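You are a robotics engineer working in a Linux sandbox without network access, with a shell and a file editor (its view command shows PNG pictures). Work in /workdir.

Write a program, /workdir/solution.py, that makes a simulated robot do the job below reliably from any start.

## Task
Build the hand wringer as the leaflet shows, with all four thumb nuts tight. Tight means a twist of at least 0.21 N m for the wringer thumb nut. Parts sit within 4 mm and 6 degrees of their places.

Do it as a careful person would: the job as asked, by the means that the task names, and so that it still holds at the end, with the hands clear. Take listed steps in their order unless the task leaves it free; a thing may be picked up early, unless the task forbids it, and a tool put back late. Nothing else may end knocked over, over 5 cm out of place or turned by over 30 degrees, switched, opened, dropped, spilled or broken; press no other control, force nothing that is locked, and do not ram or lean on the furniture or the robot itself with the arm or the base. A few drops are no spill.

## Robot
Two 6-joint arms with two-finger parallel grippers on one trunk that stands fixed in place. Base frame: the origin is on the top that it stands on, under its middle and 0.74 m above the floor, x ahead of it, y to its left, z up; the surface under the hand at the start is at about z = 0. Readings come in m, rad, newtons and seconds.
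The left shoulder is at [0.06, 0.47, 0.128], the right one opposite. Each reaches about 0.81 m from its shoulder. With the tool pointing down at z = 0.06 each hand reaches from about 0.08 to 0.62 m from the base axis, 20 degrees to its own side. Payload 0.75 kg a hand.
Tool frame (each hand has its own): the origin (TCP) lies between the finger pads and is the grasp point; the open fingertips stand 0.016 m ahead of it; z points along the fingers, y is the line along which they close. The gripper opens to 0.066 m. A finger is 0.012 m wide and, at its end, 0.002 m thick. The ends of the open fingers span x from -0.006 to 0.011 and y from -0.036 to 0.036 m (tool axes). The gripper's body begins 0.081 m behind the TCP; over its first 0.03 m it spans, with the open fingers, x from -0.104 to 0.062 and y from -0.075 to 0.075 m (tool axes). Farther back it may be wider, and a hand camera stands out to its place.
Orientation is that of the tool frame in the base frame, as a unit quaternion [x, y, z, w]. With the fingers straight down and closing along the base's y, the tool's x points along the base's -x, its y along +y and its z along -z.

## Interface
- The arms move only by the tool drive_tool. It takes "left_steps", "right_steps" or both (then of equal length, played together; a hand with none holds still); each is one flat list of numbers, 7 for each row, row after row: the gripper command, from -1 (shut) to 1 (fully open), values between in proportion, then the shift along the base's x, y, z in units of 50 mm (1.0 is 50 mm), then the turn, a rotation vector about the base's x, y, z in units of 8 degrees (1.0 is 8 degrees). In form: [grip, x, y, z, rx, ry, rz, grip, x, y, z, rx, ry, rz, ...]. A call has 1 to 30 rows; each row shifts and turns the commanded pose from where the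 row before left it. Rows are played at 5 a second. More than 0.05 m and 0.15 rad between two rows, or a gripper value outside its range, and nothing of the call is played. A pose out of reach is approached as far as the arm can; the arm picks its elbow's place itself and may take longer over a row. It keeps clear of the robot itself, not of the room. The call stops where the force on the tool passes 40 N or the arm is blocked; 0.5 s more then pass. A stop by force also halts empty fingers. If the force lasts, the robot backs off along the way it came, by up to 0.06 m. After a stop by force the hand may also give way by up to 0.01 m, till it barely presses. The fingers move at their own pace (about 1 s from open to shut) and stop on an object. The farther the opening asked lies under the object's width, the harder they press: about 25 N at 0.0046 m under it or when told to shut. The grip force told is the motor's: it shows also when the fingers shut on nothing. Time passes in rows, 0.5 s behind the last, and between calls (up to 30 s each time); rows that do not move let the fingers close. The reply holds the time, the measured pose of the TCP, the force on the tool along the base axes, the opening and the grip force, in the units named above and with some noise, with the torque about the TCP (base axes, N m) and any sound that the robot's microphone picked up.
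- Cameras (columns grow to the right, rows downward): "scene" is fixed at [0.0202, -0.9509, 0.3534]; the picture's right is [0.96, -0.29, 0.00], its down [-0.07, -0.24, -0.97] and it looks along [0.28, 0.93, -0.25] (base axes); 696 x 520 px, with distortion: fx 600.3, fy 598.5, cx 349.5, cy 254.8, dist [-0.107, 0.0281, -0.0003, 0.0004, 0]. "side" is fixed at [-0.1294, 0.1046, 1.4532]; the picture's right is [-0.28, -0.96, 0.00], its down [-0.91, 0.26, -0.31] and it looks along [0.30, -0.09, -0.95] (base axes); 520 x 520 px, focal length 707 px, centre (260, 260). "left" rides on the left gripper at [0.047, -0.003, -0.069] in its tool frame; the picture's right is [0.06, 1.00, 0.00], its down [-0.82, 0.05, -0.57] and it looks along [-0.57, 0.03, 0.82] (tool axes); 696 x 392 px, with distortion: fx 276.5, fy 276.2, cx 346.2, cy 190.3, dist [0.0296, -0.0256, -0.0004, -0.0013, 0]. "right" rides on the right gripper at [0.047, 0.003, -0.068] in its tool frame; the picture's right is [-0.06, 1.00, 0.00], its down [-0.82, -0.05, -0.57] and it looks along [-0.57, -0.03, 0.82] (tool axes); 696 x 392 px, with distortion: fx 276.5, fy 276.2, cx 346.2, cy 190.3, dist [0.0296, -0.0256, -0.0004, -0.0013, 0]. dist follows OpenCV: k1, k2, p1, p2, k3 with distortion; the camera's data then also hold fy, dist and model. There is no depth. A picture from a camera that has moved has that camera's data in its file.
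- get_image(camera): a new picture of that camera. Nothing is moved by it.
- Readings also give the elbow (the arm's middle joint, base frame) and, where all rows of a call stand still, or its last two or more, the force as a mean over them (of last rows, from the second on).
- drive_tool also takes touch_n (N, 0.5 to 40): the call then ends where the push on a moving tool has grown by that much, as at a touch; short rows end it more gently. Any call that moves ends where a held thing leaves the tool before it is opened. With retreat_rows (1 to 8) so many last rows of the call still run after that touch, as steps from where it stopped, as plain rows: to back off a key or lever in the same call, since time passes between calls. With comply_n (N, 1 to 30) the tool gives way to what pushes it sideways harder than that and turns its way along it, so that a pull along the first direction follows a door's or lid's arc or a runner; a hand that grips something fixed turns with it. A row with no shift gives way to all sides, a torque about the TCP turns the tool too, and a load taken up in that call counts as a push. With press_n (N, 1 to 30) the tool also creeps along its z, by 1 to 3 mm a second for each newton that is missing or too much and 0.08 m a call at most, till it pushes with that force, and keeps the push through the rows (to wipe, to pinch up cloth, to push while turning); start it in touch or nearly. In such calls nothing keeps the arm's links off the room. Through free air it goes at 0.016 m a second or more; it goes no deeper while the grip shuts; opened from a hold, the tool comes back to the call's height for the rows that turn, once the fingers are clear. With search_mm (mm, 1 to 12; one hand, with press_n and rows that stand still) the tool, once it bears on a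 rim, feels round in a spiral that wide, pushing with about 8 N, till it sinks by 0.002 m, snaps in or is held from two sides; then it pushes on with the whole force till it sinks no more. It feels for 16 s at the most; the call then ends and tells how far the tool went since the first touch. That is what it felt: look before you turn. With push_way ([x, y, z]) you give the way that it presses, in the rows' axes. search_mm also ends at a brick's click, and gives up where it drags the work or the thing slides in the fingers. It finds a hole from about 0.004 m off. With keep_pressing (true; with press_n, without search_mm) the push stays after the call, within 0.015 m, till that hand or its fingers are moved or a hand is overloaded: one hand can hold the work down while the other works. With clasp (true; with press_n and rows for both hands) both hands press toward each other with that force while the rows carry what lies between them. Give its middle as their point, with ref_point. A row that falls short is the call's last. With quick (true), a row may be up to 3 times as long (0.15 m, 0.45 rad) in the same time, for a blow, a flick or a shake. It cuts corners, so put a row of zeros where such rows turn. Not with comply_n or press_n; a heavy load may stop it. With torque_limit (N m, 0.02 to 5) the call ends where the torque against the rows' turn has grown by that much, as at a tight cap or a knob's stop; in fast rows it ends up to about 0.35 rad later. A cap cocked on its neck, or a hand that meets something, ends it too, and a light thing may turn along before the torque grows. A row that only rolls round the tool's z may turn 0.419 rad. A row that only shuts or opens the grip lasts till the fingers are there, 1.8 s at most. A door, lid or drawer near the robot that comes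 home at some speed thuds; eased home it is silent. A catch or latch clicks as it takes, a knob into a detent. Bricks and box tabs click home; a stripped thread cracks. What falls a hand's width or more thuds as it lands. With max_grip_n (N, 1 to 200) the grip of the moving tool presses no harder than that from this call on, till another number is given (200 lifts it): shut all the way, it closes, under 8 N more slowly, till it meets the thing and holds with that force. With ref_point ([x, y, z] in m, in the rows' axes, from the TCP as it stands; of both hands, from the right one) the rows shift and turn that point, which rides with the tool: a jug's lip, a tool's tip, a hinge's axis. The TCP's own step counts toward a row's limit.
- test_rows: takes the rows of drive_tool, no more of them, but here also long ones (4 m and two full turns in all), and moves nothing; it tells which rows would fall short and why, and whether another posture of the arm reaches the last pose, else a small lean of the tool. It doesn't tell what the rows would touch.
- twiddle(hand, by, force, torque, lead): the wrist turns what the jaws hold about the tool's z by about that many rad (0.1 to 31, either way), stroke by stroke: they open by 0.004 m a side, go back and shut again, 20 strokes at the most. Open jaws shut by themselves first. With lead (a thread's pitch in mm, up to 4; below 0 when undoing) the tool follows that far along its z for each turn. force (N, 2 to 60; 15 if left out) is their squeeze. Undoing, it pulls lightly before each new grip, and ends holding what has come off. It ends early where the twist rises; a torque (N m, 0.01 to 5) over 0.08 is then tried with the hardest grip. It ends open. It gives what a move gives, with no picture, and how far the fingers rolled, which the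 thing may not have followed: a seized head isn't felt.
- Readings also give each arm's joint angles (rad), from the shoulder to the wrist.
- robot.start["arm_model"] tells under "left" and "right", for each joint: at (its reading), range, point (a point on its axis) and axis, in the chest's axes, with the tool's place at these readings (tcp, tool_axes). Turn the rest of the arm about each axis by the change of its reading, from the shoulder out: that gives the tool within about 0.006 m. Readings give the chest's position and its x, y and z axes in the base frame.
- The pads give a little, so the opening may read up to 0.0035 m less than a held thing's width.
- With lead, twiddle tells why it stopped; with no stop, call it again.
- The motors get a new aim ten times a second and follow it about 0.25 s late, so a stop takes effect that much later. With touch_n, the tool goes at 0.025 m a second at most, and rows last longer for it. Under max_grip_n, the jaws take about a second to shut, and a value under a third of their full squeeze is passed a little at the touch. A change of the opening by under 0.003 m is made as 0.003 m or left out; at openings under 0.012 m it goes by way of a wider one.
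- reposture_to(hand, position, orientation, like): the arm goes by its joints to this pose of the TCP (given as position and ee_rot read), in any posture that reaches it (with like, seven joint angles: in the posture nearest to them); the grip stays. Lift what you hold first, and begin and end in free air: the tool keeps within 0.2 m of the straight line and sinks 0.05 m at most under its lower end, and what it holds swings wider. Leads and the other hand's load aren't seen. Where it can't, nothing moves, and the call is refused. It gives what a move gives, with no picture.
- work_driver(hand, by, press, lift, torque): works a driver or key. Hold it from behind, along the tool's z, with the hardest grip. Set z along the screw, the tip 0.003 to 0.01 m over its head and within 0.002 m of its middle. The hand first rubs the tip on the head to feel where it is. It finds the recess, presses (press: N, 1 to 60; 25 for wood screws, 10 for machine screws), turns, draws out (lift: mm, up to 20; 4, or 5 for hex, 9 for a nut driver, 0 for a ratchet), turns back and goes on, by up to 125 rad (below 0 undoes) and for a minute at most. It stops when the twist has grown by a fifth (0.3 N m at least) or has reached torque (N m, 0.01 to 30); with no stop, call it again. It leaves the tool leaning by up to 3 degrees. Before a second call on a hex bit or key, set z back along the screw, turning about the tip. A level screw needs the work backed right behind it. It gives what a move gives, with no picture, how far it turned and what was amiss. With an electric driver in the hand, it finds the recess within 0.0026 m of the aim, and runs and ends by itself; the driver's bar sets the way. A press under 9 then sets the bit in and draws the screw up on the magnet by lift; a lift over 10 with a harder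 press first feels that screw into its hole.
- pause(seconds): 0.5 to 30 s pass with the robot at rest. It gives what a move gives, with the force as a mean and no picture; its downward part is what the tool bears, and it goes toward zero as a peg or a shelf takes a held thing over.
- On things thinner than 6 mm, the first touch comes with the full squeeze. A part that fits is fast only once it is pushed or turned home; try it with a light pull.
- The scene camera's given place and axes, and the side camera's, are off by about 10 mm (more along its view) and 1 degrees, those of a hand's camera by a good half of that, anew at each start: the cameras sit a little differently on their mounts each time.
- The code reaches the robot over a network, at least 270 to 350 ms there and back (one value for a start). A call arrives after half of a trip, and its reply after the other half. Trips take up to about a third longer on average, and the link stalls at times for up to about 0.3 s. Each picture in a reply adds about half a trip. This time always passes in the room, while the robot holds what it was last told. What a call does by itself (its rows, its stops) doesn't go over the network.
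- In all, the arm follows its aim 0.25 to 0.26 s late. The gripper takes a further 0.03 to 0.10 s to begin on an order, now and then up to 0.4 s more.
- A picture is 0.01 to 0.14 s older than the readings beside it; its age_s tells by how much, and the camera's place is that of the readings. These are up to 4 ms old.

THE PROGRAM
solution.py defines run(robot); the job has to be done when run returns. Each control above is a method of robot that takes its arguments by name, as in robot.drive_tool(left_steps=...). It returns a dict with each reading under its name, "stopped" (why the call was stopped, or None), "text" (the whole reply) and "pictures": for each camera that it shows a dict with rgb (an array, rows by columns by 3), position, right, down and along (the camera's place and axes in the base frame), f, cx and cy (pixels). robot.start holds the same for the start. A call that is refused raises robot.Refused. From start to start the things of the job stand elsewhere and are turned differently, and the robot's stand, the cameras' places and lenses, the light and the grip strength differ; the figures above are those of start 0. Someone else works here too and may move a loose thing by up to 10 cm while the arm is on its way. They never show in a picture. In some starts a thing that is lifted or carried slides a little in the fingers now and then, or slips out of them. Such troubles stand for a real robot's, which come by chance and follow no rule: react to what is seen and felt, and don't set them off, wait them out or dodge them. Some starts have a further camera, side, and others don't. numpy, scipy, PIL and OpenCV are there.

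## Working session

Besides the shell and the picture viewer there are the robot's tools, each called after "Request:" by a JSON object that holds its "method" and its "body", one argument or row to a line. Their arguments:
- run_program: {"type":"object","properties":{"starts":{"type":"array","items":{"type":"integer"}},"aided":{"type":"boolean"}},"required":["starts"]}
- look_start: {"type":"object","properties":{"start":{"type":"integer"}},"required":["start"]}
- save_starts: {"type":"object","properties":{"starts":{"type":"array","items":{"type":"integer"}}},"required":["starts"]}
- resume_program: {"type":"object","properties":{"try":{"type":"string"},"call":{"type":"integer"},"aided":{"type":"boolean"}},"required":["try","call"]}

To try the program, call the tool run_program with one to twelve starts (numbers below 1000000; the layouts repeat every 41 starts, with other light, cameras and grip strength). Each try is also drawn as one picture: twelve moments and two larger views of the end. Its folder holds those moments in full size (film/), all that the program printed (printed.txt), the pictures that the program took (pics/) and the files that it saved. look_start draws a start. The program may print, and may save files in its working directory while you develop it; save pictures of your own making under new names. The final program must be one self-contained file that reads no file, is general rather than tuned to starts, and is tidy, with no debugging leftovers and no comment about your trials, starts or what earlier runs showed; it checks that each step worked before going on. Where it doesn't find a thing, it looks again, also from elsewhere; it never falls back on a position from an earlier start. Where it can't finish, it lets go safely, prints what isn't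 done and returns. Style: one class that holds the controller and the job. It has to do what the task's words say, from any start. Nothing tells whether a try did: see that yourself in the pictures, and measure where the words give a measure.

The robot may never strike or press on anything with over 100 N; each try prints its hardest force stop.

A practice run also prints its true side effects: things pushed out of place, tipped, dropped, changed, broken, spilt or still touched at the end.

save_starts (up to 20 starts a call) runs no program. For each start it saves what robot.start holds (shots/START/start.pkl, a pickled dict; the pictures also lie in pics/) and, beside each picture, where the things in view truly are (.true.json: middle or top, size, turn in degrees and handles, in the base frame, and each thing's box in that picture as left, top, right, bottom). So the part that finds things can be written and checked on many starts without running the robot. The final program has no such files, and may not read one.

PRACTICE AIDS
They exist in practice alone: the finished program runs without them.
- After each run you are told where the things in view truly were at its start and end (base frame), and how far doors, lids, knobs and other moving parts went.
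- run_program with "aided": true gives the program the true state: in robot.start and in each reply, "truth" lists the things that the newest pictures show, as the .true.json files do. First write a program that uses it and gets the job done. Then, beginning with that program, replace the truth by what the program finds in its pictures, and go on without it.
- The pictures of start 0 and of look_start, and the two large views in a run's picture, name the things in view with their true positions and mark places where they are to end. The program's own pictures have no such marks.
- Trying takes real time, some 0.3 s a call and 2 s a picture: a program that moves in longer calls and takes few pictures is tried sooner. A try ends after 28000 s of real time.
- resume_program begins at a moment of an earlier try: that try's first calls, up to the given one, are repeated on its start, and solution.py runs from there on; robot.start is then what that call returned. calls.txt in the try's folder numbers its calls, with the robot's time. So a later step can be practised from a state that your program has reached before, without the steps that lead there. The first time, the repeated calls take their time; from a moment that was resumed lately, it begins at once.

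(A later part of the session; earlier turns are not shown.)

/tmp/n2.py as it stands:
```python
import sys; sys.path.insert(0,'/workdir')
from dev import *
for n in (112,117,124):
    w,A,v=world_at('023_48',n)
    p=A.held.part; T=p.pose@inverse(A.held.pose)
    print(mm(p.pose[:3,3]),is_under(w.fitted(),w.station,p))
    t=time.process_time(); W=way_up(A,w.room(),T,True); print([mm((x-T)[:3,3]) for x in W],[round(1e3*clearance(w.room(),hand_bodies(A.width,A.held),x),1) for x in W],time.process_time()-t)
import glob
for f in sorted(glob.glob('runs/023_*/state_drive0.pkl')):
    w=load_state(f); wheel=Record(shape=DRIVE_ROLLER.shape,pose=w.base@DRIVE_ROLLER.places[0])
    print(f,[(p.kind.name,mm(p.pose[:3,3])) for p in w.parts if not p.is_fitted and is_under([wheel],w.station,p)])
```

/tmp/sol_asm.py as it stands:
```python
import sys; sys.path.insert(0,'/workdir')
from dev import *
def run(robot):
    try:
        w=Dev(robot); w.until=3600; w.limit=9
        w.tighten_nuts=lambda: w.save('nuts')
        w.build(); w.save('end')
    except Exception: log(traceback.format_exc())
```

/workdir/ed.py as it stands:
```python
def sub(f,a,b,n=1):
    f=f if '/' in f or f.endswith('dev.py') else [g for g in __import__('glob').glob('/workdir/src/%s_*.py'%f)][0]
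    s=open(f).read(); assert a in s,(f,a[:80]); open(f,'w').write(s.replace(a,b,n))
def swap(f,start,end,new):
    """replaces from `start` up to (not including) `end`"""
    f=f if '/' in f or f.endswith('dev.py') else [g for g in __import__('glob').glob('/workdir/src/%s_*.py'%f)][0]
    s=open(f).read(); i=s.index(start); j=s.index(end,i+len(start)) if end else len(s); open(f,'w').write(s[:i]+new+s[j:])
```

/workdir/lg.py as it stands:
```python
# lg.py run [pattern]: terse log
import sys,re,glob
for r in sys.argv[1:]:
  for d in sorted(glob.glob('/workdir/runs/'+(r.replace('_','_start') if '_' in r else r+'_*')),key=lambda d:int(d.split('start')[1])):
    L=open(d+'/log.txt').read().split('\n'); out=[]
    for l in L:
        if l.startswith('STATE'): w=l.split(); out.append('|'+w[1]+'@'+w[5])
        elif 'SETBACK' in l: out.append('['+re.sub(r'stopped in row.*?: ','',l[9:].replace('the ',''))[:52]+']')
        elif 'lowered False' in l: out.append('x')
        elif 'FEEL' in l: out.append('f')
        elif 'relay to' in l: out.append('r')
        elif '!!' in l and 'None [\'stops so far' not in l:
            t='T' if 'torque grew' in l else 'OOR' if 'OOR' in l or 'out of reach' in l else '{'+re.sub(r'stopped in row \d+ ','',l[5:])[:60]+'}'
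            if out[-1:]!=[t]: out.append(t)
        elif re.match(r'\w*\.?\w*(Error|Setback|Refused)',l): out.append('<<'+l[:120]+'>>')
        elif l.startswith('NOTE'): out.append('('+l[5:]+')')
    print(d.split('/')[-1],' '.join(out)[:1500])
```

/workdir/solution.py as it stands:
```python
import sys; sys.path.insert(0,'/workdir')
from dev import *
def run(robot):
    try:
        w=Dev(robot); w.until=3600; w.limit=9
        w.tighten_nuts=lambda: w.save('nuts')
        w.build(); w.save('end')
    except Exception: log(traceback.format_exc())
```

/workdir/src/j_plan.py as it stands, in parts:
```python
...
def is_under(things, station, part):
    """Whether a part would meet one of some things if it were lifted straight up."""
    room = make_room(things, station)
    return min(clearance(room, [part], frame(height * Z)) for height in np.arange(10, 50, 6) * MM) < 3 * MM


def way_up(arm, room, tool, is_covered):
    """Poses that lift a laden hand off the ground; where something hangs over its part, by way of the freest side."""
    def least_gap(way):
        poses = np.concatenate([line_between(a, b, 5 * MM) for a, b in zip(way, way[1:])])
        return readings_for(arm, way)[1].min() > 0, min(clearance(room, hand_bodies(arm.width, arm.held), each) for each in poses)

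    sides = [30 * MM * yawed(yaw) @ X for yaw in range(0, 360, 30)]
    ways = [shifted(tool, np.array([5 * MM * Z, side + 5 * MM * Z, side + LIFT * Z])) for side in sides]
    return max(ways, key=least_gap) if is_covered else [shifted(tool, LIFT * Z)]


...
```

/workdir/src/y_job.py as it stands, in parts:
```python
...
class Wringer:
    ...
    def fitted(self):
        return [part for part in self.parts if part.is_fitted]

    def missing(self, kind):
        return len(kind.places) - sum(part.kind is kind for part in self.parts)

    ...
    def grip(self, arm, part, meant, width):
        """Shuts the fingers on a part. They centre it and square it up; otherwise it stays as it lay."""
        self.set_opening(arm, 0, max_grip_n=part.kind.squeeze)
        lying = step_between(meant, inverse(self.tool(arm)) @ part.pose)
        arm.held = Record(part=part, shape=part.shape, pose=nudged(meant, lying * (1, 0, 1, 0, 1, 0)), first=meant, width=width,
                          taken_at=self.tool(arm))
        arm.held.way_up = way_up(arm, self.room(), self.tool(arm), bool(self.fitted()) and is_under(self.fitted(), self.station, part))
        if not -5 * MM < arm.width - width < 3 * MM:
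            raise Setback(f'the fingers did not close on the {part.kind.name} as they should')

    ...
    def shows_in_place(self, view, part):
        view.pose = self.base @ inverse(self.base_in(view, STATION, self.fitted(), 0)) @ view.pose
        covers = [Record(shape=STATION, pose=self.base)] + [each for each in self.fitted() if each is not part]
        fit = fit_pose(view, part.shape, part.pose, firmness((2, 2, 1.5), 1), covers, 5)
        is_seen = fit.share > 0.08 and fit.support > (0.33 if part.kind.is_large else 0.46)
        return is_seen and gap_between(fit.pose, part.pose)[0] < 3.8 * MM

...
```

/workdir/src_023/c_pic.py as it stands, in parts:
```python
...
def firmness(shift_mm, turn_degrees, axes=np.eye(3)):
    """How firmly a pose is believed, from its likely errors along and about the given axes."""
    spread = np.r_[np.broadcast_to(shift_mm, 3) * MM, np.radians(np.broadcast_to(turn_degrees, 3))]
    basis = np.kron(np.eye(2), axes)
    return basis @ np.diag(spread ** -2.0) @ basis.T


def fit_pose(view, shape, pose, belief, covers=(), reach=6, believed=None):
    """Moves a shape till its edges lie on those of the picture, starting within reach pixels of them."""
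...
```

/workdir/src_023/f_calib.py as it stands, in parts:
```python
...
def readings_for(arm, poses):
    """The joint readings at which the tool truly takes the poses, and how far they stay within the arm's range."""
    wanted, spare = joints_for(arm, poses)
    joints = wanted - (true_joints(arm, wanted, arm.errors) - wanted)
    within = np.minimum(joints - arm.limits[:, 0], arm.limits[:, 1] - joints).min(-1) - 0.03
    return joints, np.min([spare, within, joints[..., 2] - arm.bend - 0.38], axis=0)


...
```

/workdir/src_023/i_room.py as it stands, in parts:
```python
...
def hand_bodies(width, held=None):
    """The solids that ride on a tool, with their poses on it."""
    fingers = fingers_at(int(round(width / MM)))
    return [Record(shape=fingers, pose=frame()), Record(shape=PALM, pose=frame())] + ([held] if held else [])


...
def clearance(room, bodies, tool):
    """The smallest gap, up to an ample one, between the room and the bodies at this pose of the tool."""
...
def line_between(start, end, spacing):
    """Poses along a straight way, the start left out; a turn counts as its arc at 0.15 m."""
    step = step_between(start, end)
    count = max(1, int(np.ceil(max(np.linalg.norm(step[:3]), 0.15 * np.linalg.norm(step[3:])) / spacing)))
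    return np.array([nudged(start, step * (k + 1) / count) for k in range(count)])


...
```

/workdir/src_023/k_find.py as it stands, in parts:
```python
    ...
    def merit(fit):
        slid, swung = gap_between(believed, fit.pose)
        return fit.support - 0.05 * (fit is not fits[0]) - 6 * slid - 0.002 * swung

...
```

```bash
cd /workdir && python - <<'E'
from ed import *
sub('j','np.arange(10, 50, 6) * MM','np.arange(14, 50, 6) * MM')
sub('j','''    def least_gap(way):
        poses = np.concatenate([line_between(a, b, 5 * MM) for a, b in zip(way, way[1:])])
        return readings_for(arm, way)[1].min() > 0, min(clearance(room, hand_bodies(arm.width, arm.held), each) for each in poses)
''','''    def merit(way):
        gaps = [clearance(room, hand_bodies(arm.width, arm.held), each) for a, b in zip(way, way[1:]) for each in line_between(a, b, 5 * MM)]
        return readings_for(arm, way)[1].min() > 0, min(gaps) + np.mean(gaps) / 5
''')
sub('j','max(ways, key=least_gap) if is_covered','max(ways, key=merit) if is_covered')
sub('y',"bool(self.fitted()) and is_under(self.fitted(), self.station, part))","is_under(self.stack(), self.station, part))")
sub('y','''        covers = [Record(shape=STATION, pose=self.base)] + [each for each in self.fitted() if each is not part]
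        fit = fit_pose(view, part.shape, part.pose, firmness((2, 2, 1.5), 1), covers, 5)
''','''        fit = fit_pose(view, part.shape, part.pose, firmness((2, 2, 1.5), 1), [each for each in self.stack() if each is not part], 5)
''')
sub('y','''    def missing(self, kind):''','''    def stack(self):
        """The wringer's base and the parts that are fitted on it."""
        return [Record(shape=STATION, pose=self.base), *self.fitted()]

    def missing(self, kind):''')
E
python /tmp/n2.py | head -6; rm -f log.txt fits.pkl; cp /tmp/sol_asm.py solution.py
```

```text
[ 436.5 -144.2   17. ] True
[array([0., 0., 5.]), array([-15., -26.,   5.]), array([-15., -26.,  35.])] [np.float64(2.6), np.float64(2.6), 15.0] 0.24153066499999998
[ 431.5 -140.2   18.9] True
[array([0., 0., 5.]), array([ 15., -26.,   5.]), array([ 15., -26.,  35.])] [np.float64(-0.3), np.float64(4.9), 15.0] 0.258126192
[ 429.1 -137.9   19. ] True
[array([0., 0., 5.]), array([ 15., -26.,   5.]), array([ 15., -26.,  35.])] [np.float64(-3.3), np.float64(5.2), 15.0] 0.2762319069999999
```

Request:
{"method": "run_program", "body": {
  "starts": [48,53,54,55,56,57,58,59,60,61,62,63],
  "aided": true
}}

```text
start 48: the program ran to its end; ended at 1348 s after 581 calls; force stops 0; side effects: none; picture: runs/024_start48/film.png
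truly, at the start (base frame, m): drip pan middle [0.233, 0.008, 0.018], turned 135.0 degrees; drive roller middle [0.327, 0.277, 0.05], turned -90.0 degrees; pressure roller middle [0.247, 0.29, 0.05], turned -90.0 degrees; tall bearing block middle [0.413, -0.261, 0.029], turned 70.0 degrees; short bearing block middle [0.254, -0.394, 0.019], turned -68.0 degrees; tall bearing block middle [0.508, -0.456, 0.01], turned 121.0 degrees; short bearing block middle [0.511, -0.312, 0.019], turned -84.0 degrees; wringer yoke middle [0.523, 0.3, 0.019], turned -163.0 degrees; rubber buffer middle [0.44, -0.143, 0.019], turned 82.0 degrees; rubber buffer middle [0.299, -0.132, 0.019], turned 105.0 degrees; rubber buffer middle [0.166, -0.249, 0.008], turned -87.0 degrees; rubber buffer middle [0.174, -0.36, 0.008], turned -86.0 degrees; wringer thumb nut middle [0.44, -0.315, 0.017], turned 167.0 degrees; wringer thumb nut middle [0.179, -0.146, 0.012], turned -79.0 degrees; wringer thumb nut middle [0.33, -0.286, 0.017], turned 104.0 degrees; wringer thumb nut middle [0.33, -0.402, 0.017], turned -54.0 degrees
truly, at the end (base frame, m): drip pan middle [0.423, 0.001, 0.032], turned 90.0 degrees; drive roller middle [0.424, -0.014, 0.064], turned -90.0 degrees; pressure roller middle [0.424, -0.002, 0.105], turned 90.0 degrees; tall bearing block middle [0.424, 0.098, 0.085], turned 90.0 degrees; short bearing block middle [0.424, -0.099, 0.116], turned 90.0 degrees; tall bearing block middle [0.424, -0.099, 0.085], turned -90.0 degrees; short bearing block middle [0.424, 0.098, 0.116], turned -90.0 degrees; wringer yoke middle [0.423, -0.001, 0.156], turned 90.0 degrees; rubber buffer middle [0.396, -0.098, 0.136], turned 112.0 degrees; rubber buffer middle [0.451,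 0.098, 0.136], turned 53.0 degrees; rubber buffer middle [0.395, 0.098, 0.136], turned -127.0 degrees; rubber buffer middle [0.451, -0.098, 0.136], turned -22.0 degrees; wringer thumb nut middle [0.395, -0.098, 0.171], turned 61.0 degrees; wringer thumb nut middle [0.451, 0.098, 0.171], turned -30.0 degrees; wringer thumb nut middle [0.451, -0.098, 0.171], turned -30.0 degrees; wringer thumb nut middle [0.395, 0.098, 0.171], turned -172.0 degrees
Not done: thumb nut: 4 not shown to be tight

start 53: the program ran to its end; ended at 1983 s after 848 calls; force stops 0; side effects: none; picture: runs/024_start53/film.png
truly, at the start (base frame, m): drip pan middle [0.225, -0.005, 0.018], turned -65.0 degrees; drive roller middle [0.327, 0.277, 0.05], turned -90.0 degrees; pressure roller middle [0.247, 0.29, 0.05], turned -90.0 degrees; tall bearing block middle [0.445, -0.17, 0.029], turned 47.0 degrees; short bearing block middle [0.258, -0.381, 0.019], turned 60.0 degrees; tall bearing block middle [0.175, -0.191, 0.027], turned -138.0 degrees; short bearing block middle [0.432, -0.397, 0.019], turned 165.0 degrees; wringer yoke middle [0.493, 0.339, 0.019], turned -84.0 degrees; rubber buffer middle [0.334, -0.007, 0.019], turned 99.0 degrees; rubber buffer middle [0.534, -0.328, 0.008], turned -98.0 degrees; rubber buffer middle [0.484, -0.413, 0.019], turned 125.0 degrees; rubber buffer middle [0.368, -0.219, 0.019], turned 152.0 degrees; wringer thumb nut middle [0.179, -0.372, 0.012], turned 144.0 degrees; wringer thumb nut middle [0.277, -0.135, 0.017], turned 37.0 degrees; wringer thumb nut middle [0.361, -0.394, 0.017], turned 106.0 degrees; wringer thumb nut middle [0.328, -0.136, 0.017], turned 19.0 degrees
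truly, at the end (base frame, m): drip pan middle [0.423, -0.002, 0.032], turned -91.0 degrees; drive roller middle [0.423, -0.014, 0.064], turned -90.0 degrees; pressure roller middle [0.423, -0.001, 0.105], turned 90.0 degrees; tall bearing block middle [0.424, -0.099, 0.085], turned -90.0 degrees; short bearing block middle [0.424, 0.098, 0.116], turned 90.0 degrees; tall bearing block middle [0.424, 0.098, 0.085], turned 90.0 degrees; short bearing block middle [0.424, -0.099, 0.116], turned -89.0 degrees; wringer yoke middle [0.422, 0.0, 0.156], turned 90.0 degrees; rubber buffer middle [0.451, 0.098, 0.136], turned 54.0 degrees; rubber buffer middle [0.396, -0.098, 0.136], turned 7.0 degrees; rubber buffer middle [0.451, -0.098, 0.136], turned -52.0 degrees; rubber buffer middle [0.395, 0.098, 0.136], turned 76.0 degrees; wringer thumb nut middle [0.451, -0.098, 0.171], turned 46.0 degrees; wringer thumb nut middle [0.395, -0.098, 0.171], turned 131.0 degrees; wringer thumb nut middle [0.395, 0.098, 0.171], turned 29.0 degrees; wringer thumb nut middle [0.451, 0.098, 0.171], turned 86.0 degrees
Not done: thumb nut: 4 not shown to be tight

start 54: the program ran to its end; ended at 1252 s after 557 calls; force stops 0; side effects: none; picture: runs/024_start54/film.png
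truly, at the start (base frame, m): drip pan middle [0.216, 0.051, 0.018], turned -177.0 degrees; drive roller middle [0.327, 0.277, 0.05], turned -90.0 degrees; pressure roller middle [0.247, 0.29, 0.05], turned -90.0 degrees; tall bearing block middle [0.196, -0.172, 0.029], turned 46.0 degrees; short bearing block middle [0.445, -0.437, 0.018], turned 19.0 degrees; tall bearing block middle [0.46, -0.292, 0.029], turned 88.0 degrees; short bearing block middle [0.384, -0.358, 0.019], turned -10.0 degrees; wringer yoke middle [0.448, 0.28, 0.019], turned -90.0 degrees; rubber buffer middle [0.296, -0.44, 0.01], turned 33.0 degrees; rubber buffer middle [0.269, -0.114, 0.019], turned -14.0 degrees; rubber buffer middle [0.323, -0.133, 0.019], turned 162.0 degrees; rubber buffer middle [0.296, -0.061, 0.019], turned -115.0 degrees; wringer thumb nut middle [0.219, -0.438, 0.012], turned 46.0 degrees; wringer thumb nut middle [0.2, -0.083, 0.017], turned 31.0 degrees; wringer thumb nut middle [0.526, -0.359, 0.012], turned -94.0 degrees; wringer thumb nut middle [0.172, -0.346, 0.014], turned 91.0 degrees
truly, at the end (base frame, m): drip pan middle [0.423, -0.002, 0.032], turned 90.0 degrees; drive roller middle [0.424, -0.013, 0.064], turned -90.0 degrees; pressure roller middle [0.424, -0.001, 0.105], turned 90.0 degrees; tall bearing block middle [0.424, 0.098, 0.085], turned 90.0 degrees; short bearing block middle [0.424, 0.098, 0.116], turned 90.0 degrees; tall bearing block middle [0.424, -0.099, 0.085], turned -90.0 degrees; short bearing block middle [0.424, -0.099, 0.116], turned 90.0 degrees; wringer yoke middle [0.423, 0.0, 0.156], turned -90.0 degrees; rubber buffer middle [0.395, -0.098, 0.136], turned -127.0 degrees; rubber buffer middle [0.395, 0.097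, 0.136], turned 98.0 degrees; rubber buffer middle [0.451, -0.098, 0.136], turned -158.0 degrees; rubber buffer middle [0.451, 0.098, 0.136], turned 157.0 degrees; wringer thumb nut middle [0.451, -0.098, 0.171], turned 159.0 degrees; wringer thumb nut middle [0.451, 0.098, 0.171], turned 174.0 degrees; wringer thumb nut middle [0.395, 0.098, 0.171], turned 14.0 degrees; wringer thumb nut middle [0.395, -0.098, 0.171], turned -179.0 degrees
Not done: thumb nut: 4 not shown to be tight

start 55: the program ran to its end; ended at 1586 s after 673 calls; force stops 0; side effects: none; picture: runs/024_start55/film.png
truly, at the start (base frame, m): drip pan middle [0.276, 0.005, 0.018], turned -79.0 degrees; drive roller middle [0.327, 0.277, 0.05], turned -90.0 degrees; pressure roller middle [0.247, 0.29, 0.05], turned -90.0 degrees; tall bearing block middle [0.442, -0.18, 0.029], turned 37.0 degrees; short bearing block middle [0.259, -0.201, 0.019], turned 147.0 degrees; tall bearing block middle [0.278, -0.414, 0.029], turned -176.0 degrees; short bearing block middle [0.354, -0.221, 0.019], turned 104.0 degrees; wringer yoke middle [0.448, 0.28, 0.019], turned -90.0 degrees; rubber buffer middle [0.189, 0.02, 0.019], turned -46.0 degrees; rubber buffer middle [0.193, -0.086, 0.019], turned 26.0 degrees; rubber buffer middle [0.369, -0.163, 0.019], turned 170.0 degrees; rubber buffer middle [0.514, -0.385, 0.019], turned -8.0 degrees; wringer thumb nut middle [0.18, -0.14, 0.012], turned -78.0 degrees; wringer thumb nut middle [0.191, -0.191, 0.017], turned -165.0 degrees; wringer thumb nut middle [0.283, -0.329, 0.017], turned 87.0 degrees; wringer thumb nut middle [0.218, -0.429, 0.017], turned -48.0 degrees
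truly, at the end (base frame, m): drip pan middle [0.421, 0.0, 0.032], turned -90.0 degrees; drive roller middle [0.423, -0.013, 0.064], turned -90.0 degrees; pressure roller middle [0.424, 0.0, 0.105], turned 90.0 degrees; tall bearing block middle [0.424, 0.099, 0.085], turned 90.0 degrees; short bearing block middle [0.424, 0.099, 0.116], turned 90.0 degrees; tall bearing block middle [0.424, -0.097, 0.085], turned -90.0 degrees; short bearing block middle [0.424, -0.097, 0.116], turned -90.0 degrees; wringer yoke middle [0.422, 0.0, 0.156], turned -90.0 degrees; rubber buffer middle [0.451, 0.097, 0.136], turned -153.0 degrees; rubber buffer middle [0.395, -0.099, 0.136], turned -68.0 degrees; rubber buffer middle [0.452, -0.098, 0.136], turned 67.0 degrees; rubber buffer middle [0.395, 0.098, 0.136], turned 142.0 degrees; wringer thumb nut middle [0.451, 0.098, 0.171], turned 105.0 degrees; wringer thumb nut middle [0.395, 0.098, 0.171], turned -39.0 degrees; wringer thumb nut middle [0.451, -0.098, 0.171], turned 164.0 degrees; wringer thumb nut middle [0.395, -0.098, 0.171], turned 47.0 degrees
Not done: thumb nut: 4 not shown to be tight

start 56: the program ran to its end; ended at 1270 s after 553 calls; force stops 0; side effects: none; picture: runs/024_start56/film.png
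truly, at the start (base frame, m): drip pan middle [0.221, -0.077, 0.018], turned 158.0 degrees; drive roller middle [0.327, 0.277, 0.05], turned -90.0 degrees; pressure roller middle [0.247, 0.29, 0.05], turned -90.0 degrees; tall bearing block middle [0.383, -0.468, 0.01], turned -75.0 degrees; short bearing block middle [0.314, -0.238, 0.019], turned 146.0 degrees; tall bearing block middle [0.438, -0.31, 0.029], turned -90.0 degrees; short bearing block middle [0.478, -0.433, 0.018], turned -14.0 degrees; wringer yoke middle [0.466, 0.377, 0.019], turned 67.0 degrees; rubber buffer middle [0.291, -0.369, 0.019], turned -142.0 degrees; rubber buffer middle [0.504, -0.163, 0.019], turned -77.0 degrees; rubber buffer middle [0.236, -0.409, 0.019], turned -52.0 degrees; rubber buffer middle [0.468, -0.152, 0.019], turned 169.0 degrees; wringer thumb nut middle [0.23, -0.208, 0.017], turned 102.0 degrees; wringer thumb nut middle [0.266, -0.312, 0.017], turned -94.0 degrees; wringer thumb nut middle [0.181, -0.316, 0.013], turned -104.0 degrees; wringer thumb nut middle [0.359, -0.324, 0.017], turned 36.0 degrees
truly, at the end (base frame, m): drip pan middle [0.422, 0.002, 0.032], turned -90.0 degrees; drive roller middle [0.423, -0.014, 0.064], turned -90.0 degrees; pressure roller middle [0.423, 0.001, 0.105], turned 90.0 degrees; tall bearing block middle [0.423, -0.099, 0.085], turned 90.0 degrees; short bearing block middle [0.423, -0.098, 0.116], turned -90.0 degrees; tall bearing block middle [0.423, 0.099, 0.085], turned -90.0 degrees; short bearing block middle [0.423, 0.099, 0.116], turned 90.0 degrees; wringer yoke middle [0.422, -0.001, 0.156], turned 90.0 degrees; rubber buffer middle [0.45, 0.098, 0.136], turned 82.0 degrees; rubber buffer middle [0.451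, -0.098, 0.136], turned -68.0 degrees; rubber buffer middle [0.395, 0.098, 0.136], turned 159.0 degrees; rubber buffer middle [0.395, -0.098, 0.136], turned 40.0 degrees; wringer thumb nut middle [0.395, 0.098, 0.171], turned -55.0 degrees; wringer thumb nut middle [0.451, -0.098, 0.171], turned 147.0 degrees; wringer thumb nut middle [0.451, 0.098, 0.171], turned 99.0 degrees; wringer thumb nut middle [0.395, -0.098, 0.171], turned 13.0 degrees
Not done: thumb nut: 4 not shown to be tight

start 57: the program ran to its end; ended at 1209 s after 542 calls; force stops 0; side effects: none; picture: runs/024_start57/film.png
truly, at the start (base frame, m): drip pan middle [0.208, 0.075, 0.018], turned 81.0 degrees; drive roller middle [0.327, 0.277, 0.05], turned -90.0 degrees; pressure roller middle [0.247, 0.29, 0.05], turned -90.0 degrees; tall bearing block middle [0.408, -0.207, 0.029], turned 114.0 degrees; short bearing block middle [0.511, -0.283, 0.019], turned 164.0 degrees; tall bearing block middle [0.409, -0.401, 0.029], turned 85.0 degrees; short bearing block middle [0.523, -0.401, 0.018], turned -55.0 degrees; wringer yoke middle [0.472, 0.304, 0.019], turned 89.0 degrees; rubber buffer middle [0.363, -0.346, 0.019], turned 92.0 degrees; rubber buffer middle [0.33, -0.189, 0.019], turned 119.0 degrees; rubber buffer middle [0.299, -0.347, 0.019], turned 35.0 degrees; rubber buffer middle [0.223, -0.126, 0.019], turned 20.0 degrees; wringer thumb nut middle [0.271, -0.158, 0.017], turned -134.0 degrees; wringer thumb nut middle [0.429, -0.318, 0.017], turned -158.0 degrees; wringer thumb nut middle [0.3, -0.413, 0.017], turned 102.0 degrees; wringer thumb nut middle [0.193, -0.375, 0.017], turned -150.0 degrees
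truly, at the end (base frame, m): drip pan middle [0.425, 0.002, 0.032], turned 90.0 degrees; drive roller middle [0.423, -0.014, 0.064], turned -90.0 degrees; pressure roller middle [0.424, -0.002, 0.105], turned 90.0 degrees; tall bearing block middle [0.424, 0.097, 0.085], turned 90.0 degrees; short bearing block middle [0.424, 0.098, 0.116], turned 90.0 degrees; tall bearing block middle [0.423, -0.099, 0.085], turned -90.0 degrees; short bearing block middle [0.423, -0.099, 0.116], turned -90.0 degrees; wringer yoke middle [0.423, -0.001, 0.156], turned 90.0 degrees; rubber buffer middle [0.395, 0.098, 0.136], turned -22.0 degrees; rubber buffer middle [0.396, -0.098, 0.136], turned -68.0 degrees; rubber buffer middle [0.452, -0.099, 0.136], turned -143.0 degrees; rubber buffer middle [0.452, 0.098, 0.136], turned 119.0 degrees; wringer thumb nut middle [0.451, 0.098, 0.171], turned -150.0 degrees; wringer thumb nut middle [0.451, -0.098, 0.171], turned 73.0 degrees; wringer thumb nut middle [0.395, -0.098, 0.171], turned -101.0 degrees; wringer thumb nut middle [0.395, 0.098, 0.171], turned 62.0 degrees
Not done: thumb nut: 4 not shown to be tight

start 58: the program ran to its end; ended at 1274 s after 581 calls; force stops 0; side effects: none; picture: runs/024_start58/film.png
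truly, at the start (base frame, m): drip pan middle [0.246, 0.091, 0.018], turned 3.0 degrees; drive roller middle [0.327, 0.277, 0.05], turned -90.0 degrees; pressure roller middle [0.247, 0.29, 0.05], turned -90.0 degrees; tall bearing block middle [0.344, -0.268, 0.029], turned 154.0 degrees; short bearing block middle [0.258, -0.327, 0.019], turned -109.0 degrees; tall bearing block middle [0.475, -0.26, 0.029], turned 42.0 degrees; short bearing block middle [0.479, -0.426, 0.019], turned 14.0 degrees; wringer yoke middle [0.455, 0.299, 0.019], turned 100.0 degrees; rubber buffer middle [0.243, -0.408, 0.019], turned 80.0 degrees; rubber buffer middle [0.413, -0.415, 0.019], turned 171.0 degrees; rubber buffer middle [0.143, -0.34, 0.01], turned 80.0 degrees; rubber buffer middle [0.198, -0.135, 0.019], turned 90.0 degrees; wringer thumb nut middle [0.178, -0.216, 0.01], turned -118.0 degrees; wringer thumb nut middle [0.485, -0.155, 0.017], turned 79.0 degrees; wringer thumb nut middle [0.37, -0.424, 0.017], turned -113.0 degrees; wringer thumb nut middle [0.262, -0.189, 0.017], turned -119.0 degrees
truly, at the end (base frame, m): drip pan middle [0.423, 0.0, 0.032], turned -90.0 degrees; drive roller middle [0.423, -0.013, 0.064], turned -90.0 degrees; pressure roller middle [0.424, 0.0, 0.105], turned 90.0 degrees; tall bearing block middle [0.423, 0.099, 0.085], turned 90.0 degrees; short bearing block middle [0.424, -0.098, 0.116], turned 91.0 degrees; tall bearing block middle [0.423, -0.099, 0.085], turned -90.0 degrees; short bearing block middle [0.423, 0.098, 0.116], turned 90.0 degrees; wringer yoke middle [0.422, 0.0, 0.156], turned 90.0 degrees; rubber buffer middle [0.451, -0.098, 0.136], turned -112.0 degrees; rubber buffer middle [0.396, 0.098,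 0.136], turned 98.0 degrees; rubber buffer middle [0.395, -0.098, 0.136], turned -128.0 degrees; rubber buffer middle [0.451, 0.098, 0.136], turned -158.0 degrees; wringer thumb nut middle [0.395, 0.098, 0.171], turned 130.0 degrees; wringer thumb nut middle [0.395, -0.098, 0.171], turned -59.0 degrees; wringer thumb nut middle [0.451, -0.098, 0.171], turned 131.0 degrees; wringer thumb nut middle [0.451, 0.098, 0.171], turned -140.0 degrees
Not done: thumb nut: 4 not shown to be tight

start 59: the program ran to its end; ended at 1544 s after 697 calls; force stops 0; side effects: none; picture: runs/024_start59/film.png
truly, at the start (base frame, m): drip pan middle [0.228, -0.011, 0.018], turned 6.0 degrees; drive roller middle [0.327, 0.277, 0.05], turned -90.0 degrees; pressure roller middle [0.247, 0.29, 0.05], turned -90.0 degrees; tall bearing block middle [0.15, -0.131, 0.01], turned -98.0 degrees; short bearing block middle [0.496, -0.428, 0.019], turned -94.0 degrees; tall bearing block middle [0.158, -0.268, 0.01], turned -167.0 degrees; short bearing block middle [0.513, -0.322, 0.019], turned 77.0 degrees; wringer yoke middle [0.448, 0.28, 0.019], turned -90.0 degrees; rubber buffer middle [0.363, -0.293, 0.019], turned 129.0 degrees; rubber buffer middle [0.451, -0.236, 0.019], turned 66.0 degrees; rubber buffer middle [0.201, -0.333, 0.019], turned 114.0 degrees; rubber buffer middle [0.491, -0.264, 0.019], turned 163.0 degrees; wringer thumb nut middle [0.295, -0.352, 0.017], turned -26.0 degrees; wringer thumb nut middle [0.411, -0.484, 0.008], turned 139.0 degrees; wringer thumb nut middle [0.393, -0.194, 0.017], turned -136.0 degrees; wringer thumb nut middle [0.225, -0.419, 0.017], turned 103.0 degrees
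truly, at the end (base frame, m): drip pan middle [0.421, 0.001, 0.032], turned 90.0 degrees; drive roller middle [0.424, -0.013, 0.064], turned -90.0 degrees; pressure roller middle [0.424, -0.001, 0.105], turned 90.0 degrees; tall bearing block middle [0.423, 0.099, 0.085], turned 90.0 degrees; short bearing block middle [0.423, -0.099, 0.116], turned 90.0 degrees; tall bearing block middle [0.424, -0.098, 0.085], turned -90.0 degrees; short bearing block middle [0.423, 0.099, 0.116], turned 90.0 degrees; wringer yoke middle [0.423, -0.001, 0.156], turned -90.0 degrees; rubber buffer middle [0.394, 0.098, 0.136], turned -11.0 degrees; rubber buffer middle [0.451, -0.098, 0.136], turned -158.0 degrees; rubber buffer middle [0.451, 0.098, 0.136], turned 112.0 degrees; rubber buffer middle [0.395, -0.099, 0.136], turned -142.0 degrees; wringer thumb nut middle [0.451, -0.098, 0.171], turned 134.0 degrees; wringer thumb nut middle [0.395, 0.098, 0.171], turned 41.0 degrees; wringer thumb nut middle [0.451, 0.098, 0.171], turned 115.0 degrees; wringer thumb nut middle [0.395, -0.098, 0.171], turned -73.0 degrees
Not done: thumb nut: 4 not shown to be tight

start 60: the program ran to its end; ended at 1334 s after 588 calls; force stops 0; side effects: none; picture: runs/024_start60/film.png
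truly, at the start (base frame, m): drip pan middle [0.217, 0.021, 0.018], turned 54.0 degrees; drive roller middle [0.327, 0.277, 0.05], turned -90.0 degrees; pressure roller middle [0.247, 0.29, 0.05], turned -90.0 degrees; tall bearing block middle [0.422, -0.209, 0.029], turned 76.0 degrees; short bearing block middle [0.162, -0.163, 0.01], turned -175.0 degrees; tall bearing block middle [0.492, -0.229, 0.029], turned -173.0 degrees; short bearing block middle [0.49, -0.376, 0.019], turned 85.0 degrees; wringer yoke middle [0.448, 0.28, 0.019], turned -90.0 degrees; rubber buffer middle [0.322, -0.402, 0.019], turned 88.0 degrees; rubber buffer middle [0.426, -0.353, 0.019], turned 3.0 degrees; rubber buffer middle [0.253, -0.407, 0.019], turned 3.0 degrees; rubber buffer middle [0.178, -0.376, 0.01], turned 79.0 degrees; wringer thumb nut middle [0.336, -0.163, 0.017], turned -112.0 degrees; wringer thumb nut middle [0.374, -0.312, 0.017], turned 15.0 degrees; wringer thumb nut middle [0.386, -0.437, 0.013], turned 70.0 degrees; wringer thumb nut middle [0.193, -0.444, 0.014], turned -1.0 degrees
truly, at the end (base frame, m): drip pan middle [0.424, -0.001, 0.032], turned 90.0 degrees; drive roller middle [0.424, -0.014, 0.064], turned -90.0 degrees; pressure roller middle [0.423, -0.001, 0.105], turned 90.0 degrees; tall bearing block middle [0.424, 0.098, 0.085], turned -90.0 degrees; short bearing block middle [0.423, -0.099, 0.116], turned 90.0 degrees; tall bearing block middle [0.423, -0.099, 0.085], turned 90.0 degrees; short bearing block middle [0.424, 0.098, 0.116], turned -90.0 degrees; wringer yoke middle [0.423, 0.0, 0.156], turned -90.0 degrees; rubber buffer middle [0.396, 0.097, 0.136], turned -83.0 degrees; rubber buffer middle [0.452, 0.098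, 0.136], turned -87.0 degrees; rubber buffer middle [0.451, -0.099, 0.136], turned -125.0 degrees; rubber buffer middle [0.395, -0.098, 0.136], turned -143.0 degrees; wringer thumb nut middle [0.451, 0.098, 0.171], turned -167.0 degrees; wringer thumb nut middle [0.451, -0.098, 0.171], turned -117.0 degrees; wringer thumb nut middle [0.395, 0.098, 0.171], turned -112.0 degrees; wringer thumb nut middle [0.395, -0.098, 0.171], turned 104.0 degrees
Not done: thumb nut: 4 not shown to be tight

start 61: the program ran to its end; ended at 1281 s after 552 calls; force stops 0; side effects: none; picture: runs/024_start61/film.png
truly, at the start (base frame, m): drip pan middle [0.225, 0.048, 0.018], turned 85.0 degrees; drive roller middle [0.327, 0.277, 0.05], turned -90.0 degrees; pressure roller middle [0.247, 0.29, 0.05], turned -90.0 degrees; tall bearing block middle [0.494, -0.267, 0.029], turned 148.0 degrees; short bearing block middle [0.393, -0.298, 0.019], turned -100.0 degrees; tall bearing block middle [0.317, -0.139, 0.029], turned 4.0 degrees; short bearing block middle [0.48, -0.377, 0.019], turned 50.0 degrees; wringer yoke middle [0.484, 0.37, 0.019], turned -110.0 degrees; rubber buffer middle [0.311, 0.118, 0.019], turned -50.0 degrees; rubber buffer middle [0.208, -0.143, 0.019], turned -94.0 degrees; rubber buffer middle [0.372, -0.422, 0.019], turned 126.0 degrees; rubber buffer middle [0.227, -0.355, 0.019], turned -150.0 degrees; wringer thumb nut middle [0.328, -0.409, 0.017], turned -156.0 degrees; wringer thumb nut middle [0.22, -0.42, 0.017], turned 113.0 degrees; wringer thumb nut middle [0.383, -0.232, 0.017], turned 103.0 degrees; wringer thumb nut middle [0.208, -0.191, 0.017], turned 64.0 degrees
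truly, at the end (base frame, m): drip pan middle [0.424, -0.002, 0.032], turned 90.0 degrees; drive roller middle [0.424, -0.014, 0.064], turned -90.0 degrees; pressure roller middle [0.424, -0.002, 0.105], turned 90.0 degrees; tall bearing block middle [0.424, -0.099, 0.085], turned 90.0 degrees; short bearing block middle [0.424, 0.097, 0.116], turned -90.0 degrees; tall bearing block middle [0.424, 0.097, 0.085], turned 90.0 degrees; short bearing block middle [0.423, -0.099, 0.116], turned -90.0 degrees; wringer yoke middle [0.424, -0.001, 0.156], turned 90.0 degrees; rubber buffer middle [0.451, 0.098, 0.136], turned -113.0 degrees; rubber buffer middle [0.396, 0.098, 0.136], turned 52.0 degrees; rubber buffer middle [0.396, -0.098, 0.136], turned 52.0 degrees; rubber buffer middle [0.451, -0.098, 0.136], turned 80.0 degrees; wringer thumb nut middle [0.395, -0.098, 0.171], turned 0.0 degrees; wringer thumb nut middle [0.395, 0.098, 0.171], turned 56.0 degrees; wringer thumb nut middle [0.451, -0.098, 0.171], turned -111.0 degrees; wringer thumb nut middle [0.451, 0.098, 0.171], turned 31.0 degrees
Not done: thumb nut: 4 not shown to be tight

start 62: the program ran to its end; ended at 1544 s after 712 calls; force stops 0; side effects: none; picture: runs/024_start62/film.png
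truly, at the start (base frame, m): drip pan middle [0.223, -0.005, 0.018], turned 159.0 degrees; drive roller middle [0.327, 0.327, 0.05], turned -90.0 degrees; pressure roller middle [0.247, 0.34, 0.05], turned -90.0 degrees; tall bearing block middle [0.374, -0.198, 0.029], turned -127.0 degrees; short bearing block middle [0.511, -0.229, 0.019], turned 11.0 degrees; tall bearing block middle [0.201, -0.258, 0.029], turned 61.0 degrees; short bearing block middle [0.409, -0.332, 0.019], turned -58.0 degrees; wringer yoke middle [0.429, 0.343, 0.019], turned 92.0 degrees; rubber buffer middle [0.252, -0.12, 0.019], turned 172.0 degrees; rubber buffer middle [0.181, -0.403, 0.008], turned -19.0 degrees; rubber buffer middle [0.267, -0.259, 0.019], turned -126.0 degrees; rubber buffer middle [0.236, -0.362, 0.019], turned 154.0 degrees; wringer thumb nut middle [0.207, 0.206, 0.017], turned 77.0 degrees; wringer thumb nut middle [0.461, -0.247, 0.017], turned -105.0 degrees; wringer thumb nut middle [0.189, -0.177, 0.017], turned 90.0 degrees; wringer thumb nut middle [0.194, -0.111, 0.017], turned -62.0 degrees
truly, at the end (base frame, m): drip pan middle [0.423, 0.049, 0.032], turned 90.0 degrees; drive roller middle [0.424, 0.036, 0.064], turned -90.0 degrees; pressure roller middle [0.424, 0.049, 0.105], turned 90.0 degrees; tall bearing block middle [0.424, 0.149, 0.085], turned -90.0 degrees; short bearing block middle [0.424, -0.049, 0.116], turned -90.0 degrees; tall bearing block middle [0.424, -0.049, 0.085], turned 90.0 degrees; short bearing block middle [0.424, 0.149, 0.116], turned 90.0 degrees; wringer yoke middle [0.423, 0.049, 0.156], turned 90.0 degrees; rubber buffer middle [0.451, 0.148, 0.136], turned -131.0 degrees; rubber buffer middle [0.395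, -0.048, 0.136], turned -127.0 degrees; rubber buffer middle [0.396, 0.148, 0.136], turned -66.0 degrees; rubber buffer middle [0.451, -0.048, 0.136], turned 82.0 degrees; wringer thumb nut middle [0.451, 0.148, 0.171], turned -135.0 degrees; wringer thumb nut middle [0.451, -0.048, 0.171], turned 88.0 degrees; wringer thumb nut middle [0.395, -0.048, 0.171], turned -103.0 degrees; wringer thumb nut middle [0.395, 0.148, 0.171], turned -104.0 degrees
Not done: thumb nut: 4 not shown to be tight

start 63: the program ran to its end; ended at 1172 s after 513 calls; force stops 0; side effects: none; picture: runs/024_start63/film.png
truly, at the start (base frame, m): drip pan middle [0.186, -0.103, 0.017], turned -116.0 degrees; drive roller middle [0.327, 0.227, 0.05], turned -90.0 degrees; pressure roller middle [0.247, 0.24, 0.05], turned -90.0 degrees; tall bearing block middle [0.278, -0.298, 0.029], turned 69.0 degrees; short bearing block middle [0.444, -0.397, 0.019], turned 47.0 degrees; tall bearing block middle [0.321, -0.137, 0.029], turned -15.0 degrees; short bearing block middle [0.421, -0.24, 0.019], turned -38.0 degrees; wringer yoke middle [0.448, 0.23, 0.019], turned -90.0 degrees; rubber buffer middle [0.317, -0.05, 0.019], turned -19.0 degrees; rubber buffer middle [0.36, -0.349, 0.019], turned 57.0 degrees; rubber buffer middle [0.196, -0.279, 0.019], turned 121.0 degrees; rubber buffer middle [0.397, -0.479, 0.019], turned 109.0 degrees; wringer thumb nut middle [0.248, -0.23, 0.017], turned -90.0 degrees; wringer thumb nut middle [0.466, -0.49, 0.011], turned 159.0 degrees; wringer thumb nut middle [0.323, -0.487, 0.013], turned 29.0 degrees; wringer thumb nut middle [0.278, -0.41, 0.017], turned -78.0 degrees
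truly, at the end (base frame, m): drip pan middle [0.423, -0.051, 0.032], turned -90.0 degrees; drive roller middle [0.423, -0.064, 0.064], turned -90.0 degrees; pressure roller middle [0.424, -0.051, 0.105], turned 90.0 degrees; tall bearing block middle [0.423, -0.148, 0.085], turned -90.0 degrees; short bearing block middle [0.424, 0.048, 0.116], turned 90.0 degrees; tall bearing block middle [0.423, 0.049, 0.085], turned 90.0 degrees; short bearing block middle [0.423, -0.148, 0.116], turned -89.0 degrees; wringer yoke middle [0.423, -0.051, 0.156], turned -90.0 degrees; rubber buffer middle [0.451, 0.048, 0.136], turned -37.0 degrees; rubber buffer middle [0.395, 0.048, 0.136], turned -56.0 degrees; rubber buffer middle [0.395, -0.148, 0.136], turned 112.0 degrees; rubber buffer middle [0.451, -0.148, 0.136], turned 23.0 degrees; wringer thumb nut middle [0.395, -0.148, 0.171], turned -75.0 degrees; wringer thumb nut middle [0.451, 0.048, 0.171], turned -37.0 degrees; wringer thumb nut middle [0.395, 0.048, 0.171], turned -119.0 degrees; wringer thumb nut middle [0.451, -0.148, 0.171], turned 76.0 degrees
Not done: thumb nut: 4 not shown to be tight
```

```bash
cd /workdir && python lg.py 024 | sed -E 's/\|[a-z]+[0-9]*@[0-9]+ (\|[a-z]+[0-9]*@[0-9]+ )+/| /g; s/rubber buffer/buf/g; s/bearing block/blk/g; s/thumb nut/nut/g' | cut -c1-900
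```

```text
024_start48 | (aside rubber) r | r |tall1@396 [no hand can get at a tall blk] (makeroom tall blk) [no hand can get at a tall blk] (makeroom tall blk) [no hand can get at a tall blk] (makeroom tall blk) r r | r | [buf is no longer where it was] | r | [nut lies otherwise than it seemed] f |thumb2@1234 f |thumb3@1291 f |nuts@1342 |end@1348
024_start53 | x |tall0@813 r | r | r x [buf has shifted too far in fingers] r r | [nut is no longer where it was] |thumb1@1815 f | |end@1983
024_start54 | [short blk is no longer where it was] r | x [buf has shifted too far in fingers] | f | r r |nuts@1244 |end@1252
024_start55 | [base of wringer does not show where it was] (base [0.0.0.][0.0.0.]) |drive0@246 x x |tall0@362 {#147 (right hand): the held thing left the tool; the command} [right arm was stopped: held thing left tool; command] (base [0.0.0.][0.0.0.]) r {#175 (left hand): the held thing left the tool; the commande} [left arm was stopped: held thing left tool; commande] (base [0.0.0.][0.0.0.]) | r | {#382 (left hand): the held thing left the tool; the commande} (notinplace) {#393 (left hand): the held thing left the tool; the commande} [left arm was stopped: held thing left tool; commande] (base [0.0.0.][0.0.0.]) | [buf lies otherwise than it seemed] r r [buf lies otherwise than it seemed] [fingers did not close on buf as they shoul] r | |end@1586
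024_start56 | r f f |tall1@402 r | r |short1@666 f |rubber0@731 (notinplace) | f |thumb0@1059 f |thumb1@1116 [nut lies otherwise than it seemed] | |end@1270
024_start57 | r | r | [buf is not in fingers as it should be] |yoke0@897 {#407 (left hand): the held thing left the tool; the commande} [left arm was stopped: held thing left tool; commande] (base [0.0.0.][0.0.0.]) f |thumb0@1008 f |thumb1@1056 f | |end@1208
024_start58 {#1 None ['head pan, tilt: [-0.042, 0.983]']} {#2 None ['head pan, tilt: [-0.042, 0.983]']} {#4 None ['head pan, tilt: [-0.042, 0.983]']} {#6 None ['head pan, tilt: [-0.042, 0.983]']} {#8 None ['head pan, tilt: [-0.042, 0.983]']} {#10 None ['head pan, tilt: [-0.042, 0.983]']} {#12 None ['head pan, tilt: [-0.042, 0.983]']} {#14 None ['head pan, tilt: [-0.042, 0.983]']} {#15 None ['head pan, tilt: [-0.042, 0.983]']} {#17 None ['head pan, tilt: [-0.042, 0.983]']} {#19 None ['head pan, tilt: [-0.042, 0.983]']} {#21 None ['head pan, tilt: [-0.042, 0.983]']} {#23 None ['head pan, tilt: [-0.042, 0.983]']} |cal@43 {#25 None ['head pan, tilt: [-0.042, 0.983]']} {#27 None ['head pan, tilt: [-0.042, 0.983]']} {#29 None ['head pan, tilt: [-0.042, 0.983]']} {#31 None ['head pan, tilt: [-0.042, 0.983]']} {#33 None ['head pan, tilt: [-0.042, 0.983]']} {#34 None ['head pan, tilt: [-0.042, 0.
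024_start59 | [tall blk lies otherwise than it seemed] r f |tall1@418 [no hand can get at a tall blk] (makeroom tall blk) (aside rubber) r r | r f |short1@735 f | x [buf has shifted too far in fingers] x | [nut lies otherwise than it seemed] f | |end@1543
024_start60 | r [tall blk lies otherwise than it seemed] [tall blk lies otherwise than it seemed] | r f |short1@600 r r [short blk lies otherwise than it seemed] f | x [buf has shifted too far in fingers] | [no hand can get at a nut] (makeroom nut) [no hand can get at a nut] (makeroom nut) r |nuts@1328 |end@1334
024_start61 | r | {#367 (left hand): the held thing left the tool; the commande} [left arm was stopped: held thing left tool; commande] (base [-1.6-3.90.][0.0.-0.4]) f f f f f |thumb0@997 f |thumb1@1060 f |thumb2@1122 [base of wringer does not show where it was] (base [0.73.30.][0.0.0.3]) |thumb3@1219 f |nuts@1272 |end@1281
024_start62 | r | x [buf has shifted too far in fingers] |rubber1@851 r x [buf has shifted too far in fingers] x | x [buf has shifted too far in fingers] |yoke0@1179 {#548 (left hand): the held thing left the tool; the commande} [left arm was stopped: held thing left tool; commande] (base [0.0.0.][0.0.0.]) f |thumb0@1289 f f | {#654 (right hand): the held thing left the tool; the command} [right arm was stopped: held thing left tool; command] (base [0.0.0.][0.0.0.]) | |end@1544
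024_start63 | r |short1@565 f f | f |thumb0@933 f | {#455 (right hand): the held thing left the tool; the command} [right arm was stopped: held thing left tool; command] (base [0.0.0.][0.0.0.]) | |end@1172
```

```bash
cd /workdir && for s in 55 57 61 62 63; do echo "== $s"; grep -n -B5 -A1 'held thing left' runs/024_start$s/log.txt | grep -v SETBACK | grep -vE 'crept|^--' | cut -c1-150 | sed -E 's/ +/ /g' | grep -E 'grip|!!|plan|aim|entry|entered|lowered|relay|open|FEEL| t=' | tail -22; done | head -90
```

```text
== 55
207- r t=376 #144 n7 err [0. 0.2 0.1] [ 6.5 2.8 -2. -7.4 3.9 10.5] [1.1 0.9 3.1] w31.6 
208- r t=378 #145 n4 err [ 0.9 0.1 -0.4] [-3.4 5.7 -4.1 3.5 0.5 -5.1] [1.5 0. 2.5] w31.6 
209- r open 0.0 -> w19.2 f33.5
210: !! #147 stopped in row 5 (right hand): the held thing left the tool; the commanded pose is now the measured one []
212- r open 0.0 -> w0.0 f25.4
244- l t=441 #171 n7 err [ 2.4 0.1 -2.2] [ 1.6 6.7 -6. 6.6 -0.6 -7.4] [ 2. -3. 3.6] w31.9 
245- l t=444 #172 n6 err [-0.7 0.1 -0.7] [-0.3 0.3 2.2 -1.8 -0.4 3. ] [ 1.7 -1.3 3.4] w31.9 
246- l t=445 #173 n3 err [ 0.6 -0.6 1.1] [ 1.6 0.9 -4.9 -3.1 2.7 4.7] [ 2.4 -1.9 3.4] w31.9 
247- l open 0.0 -> w18.9 f33.0
248: !! #175 stopped in row 5 (left hand): the held thing left the tool; the commanded pose is now the measured one []
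250- l open 0.0 -> w0.0 f26.6
536- l t=910 #378 n4 err [ 0.8 -0.8 2.2] [ -1.6 3.6 -12. 4.8 6.7 2.8] [ 7.9 -10. 3.8] w15.8 
537- l t=912 #379 n4 err [-0.1 0.4 0.4] [ 2.5 -7.2 10. -5.3 -10.2 -2. ] [ 6.8 -9. 2.7] w15.8 
538- l t=915 #380 n6 err [0.9 1. 2.9] [-0.4 -1.7 -5.7 7.7 6.3 0.6] [ 1.9 -1.1 8.6] w15.8 
540- grip v101l 0.52 share 0.71 [-3.5 0.2 0.3] [ 0.1 11.1 0. ] T[4.4 1.1 7. ] t3
541: !! #382 stopped in row 11 (left hand): the held thing left the tool; the commanded pose is now the measured one ['heard: thud']
542- l open 0.0 -> w7.4 f18.7
551- l t=934 #390 n9 err [-1. -0.3 -2.3] [-3.5 -1.8 11.2 3.9 -5.3 -2. ] [-5.7 5.6 -2.9] w16.4 
552- l t=938 #391 n16 err [-0.6 -0.4 4. ] [-1. -7.4 -0.9 -1.2 -0.6 0.8] [ 8.9 -9.7 2.7] w16.4 
553- l open 0.0 -> w7.4 f17.6
554: !! #393 stopped in row 7 (left hand): the held thing left the tool; the commanded pose is now the measured one []
556- l open 0.0 -> w0.0 f26.1
== 57
566- l t=920 #403 n4 err [-0.2 0.2 0.2] [-0.5 -1. -0. 3. 0.4 1.4] [0.4 0.3 2.1] w42.2 
567- l open 0.0 -> w29.6 f33.1
568- l t=924 #405 n4 err [-3.8 -0.1 -4.6] [-2.9 5.3 7. 5.9 2.9 2.8] [ 1.3 0.2 -9.5] w29.6 
570- grip v107l 0.87 share 0.16 [ 0. -0. -0.] [-0. -0.2 -0. ] T[ 0.9 -4.3 2.3] t1
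571: !! #407 stopped in row 6 (left hand): the held thing left the tool; the commanded pose is now the measured one []
573- l open 0.0 -> w0.0 f22.8
== 61
519- l t=839 #364 n7 err [-0.4 0.6 -0.1] [ 0.7 -1.8 2.7 1.3 -1.6 5.2] [0.1 0.7 2.3] w41.5 
520- l t=841 #365 n4 err [-0.1 0.2 0. ] [ 1.4 -1.3 2.9 -2.6 -2.2 2.5] [0.7 0.8 2.5] w41.5 
521- l open 0.0 -> w29.6 f33.1
522: !! #367 stopped in row 5 (left hand): the held thing left the tool; the commanded pose is now the measured one []
524- l open 0.0 -> w0.0 f19.8
== 62
763- l t=1199 #544 n4 err [-0.1 -0.3 0.1] [-1.9 0.9 -2.4 3.7 2.7 -5.3] [1.5 1.7 1.9] w41.6 
764- l open 0.0 -> w29.6 f21.4
765- l t=1203 #546 n4 err [-2.7 -0.7 -3.6] [-3.3 5.5 5.5 1.4 -0.1 2.4] [-0.4 0.5 -8.6] w29.6 
767- grip v161l 0.76 share 0.26 [ 0.2 -0.1 0.1] [0.3 0.1 0. ] T[-9.7 4.6 0.5] t0
768: !! #548 stopped in row 4 (left hand): the held thing left the tool; the commanded pose is now the measured one []
770- l open 0.0 -> w0.0 f10.5
917- r t=1421 #651 n7 err [-0.1 0. 0.2] [ 1. 0.6 -1.2 -0.4 2.6 -2.6] [-0.2 1.4 4.3] w39.2 
918- r t=1423 #652 n4 err [0.9 0.5 0.7] [-2.7 -0.2 -3.2 1.6 1.7 -5.5] [-1.5 0.7 3.3] w39.2 
919- r open 0.0 -> w27.2 f21.9
920: !! #654 stopped in row 5 (right hand): the held thing left the tool; the commanded pose is now the measured one []
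922- r open 0.0 -> w0.0 f15.1
== 63
648- r t=1054 #451 n3 err [0.9 0.3 0.5] [ 1.3 -0.3 -2.1 -5.4 -0. 3. ] [ 1.5 -0.2 2.8] w39.3 
649- r open 0.0 -> w26.4 f32.8
650- r t=1058 #453 n4 err [-1.5 -0.6 0.5] [ 1.8 -0.1 -0.9 0.9 8.9 -3.2] [ 0.4 -0.3 -5. ] w26.4 
652- grip v122r 0.69 share 0.94 [ 0.2 -0.1 -0.2] [-0.1 -0.2 -0. ] T[-4.4 1.6 -0.7] t0
653: !! #455 stopped in row 5 (right hand): the held thing left the tool; the commanded pose is now the measured one []
655- r open 0.0 -> w0.0 f24.2
```

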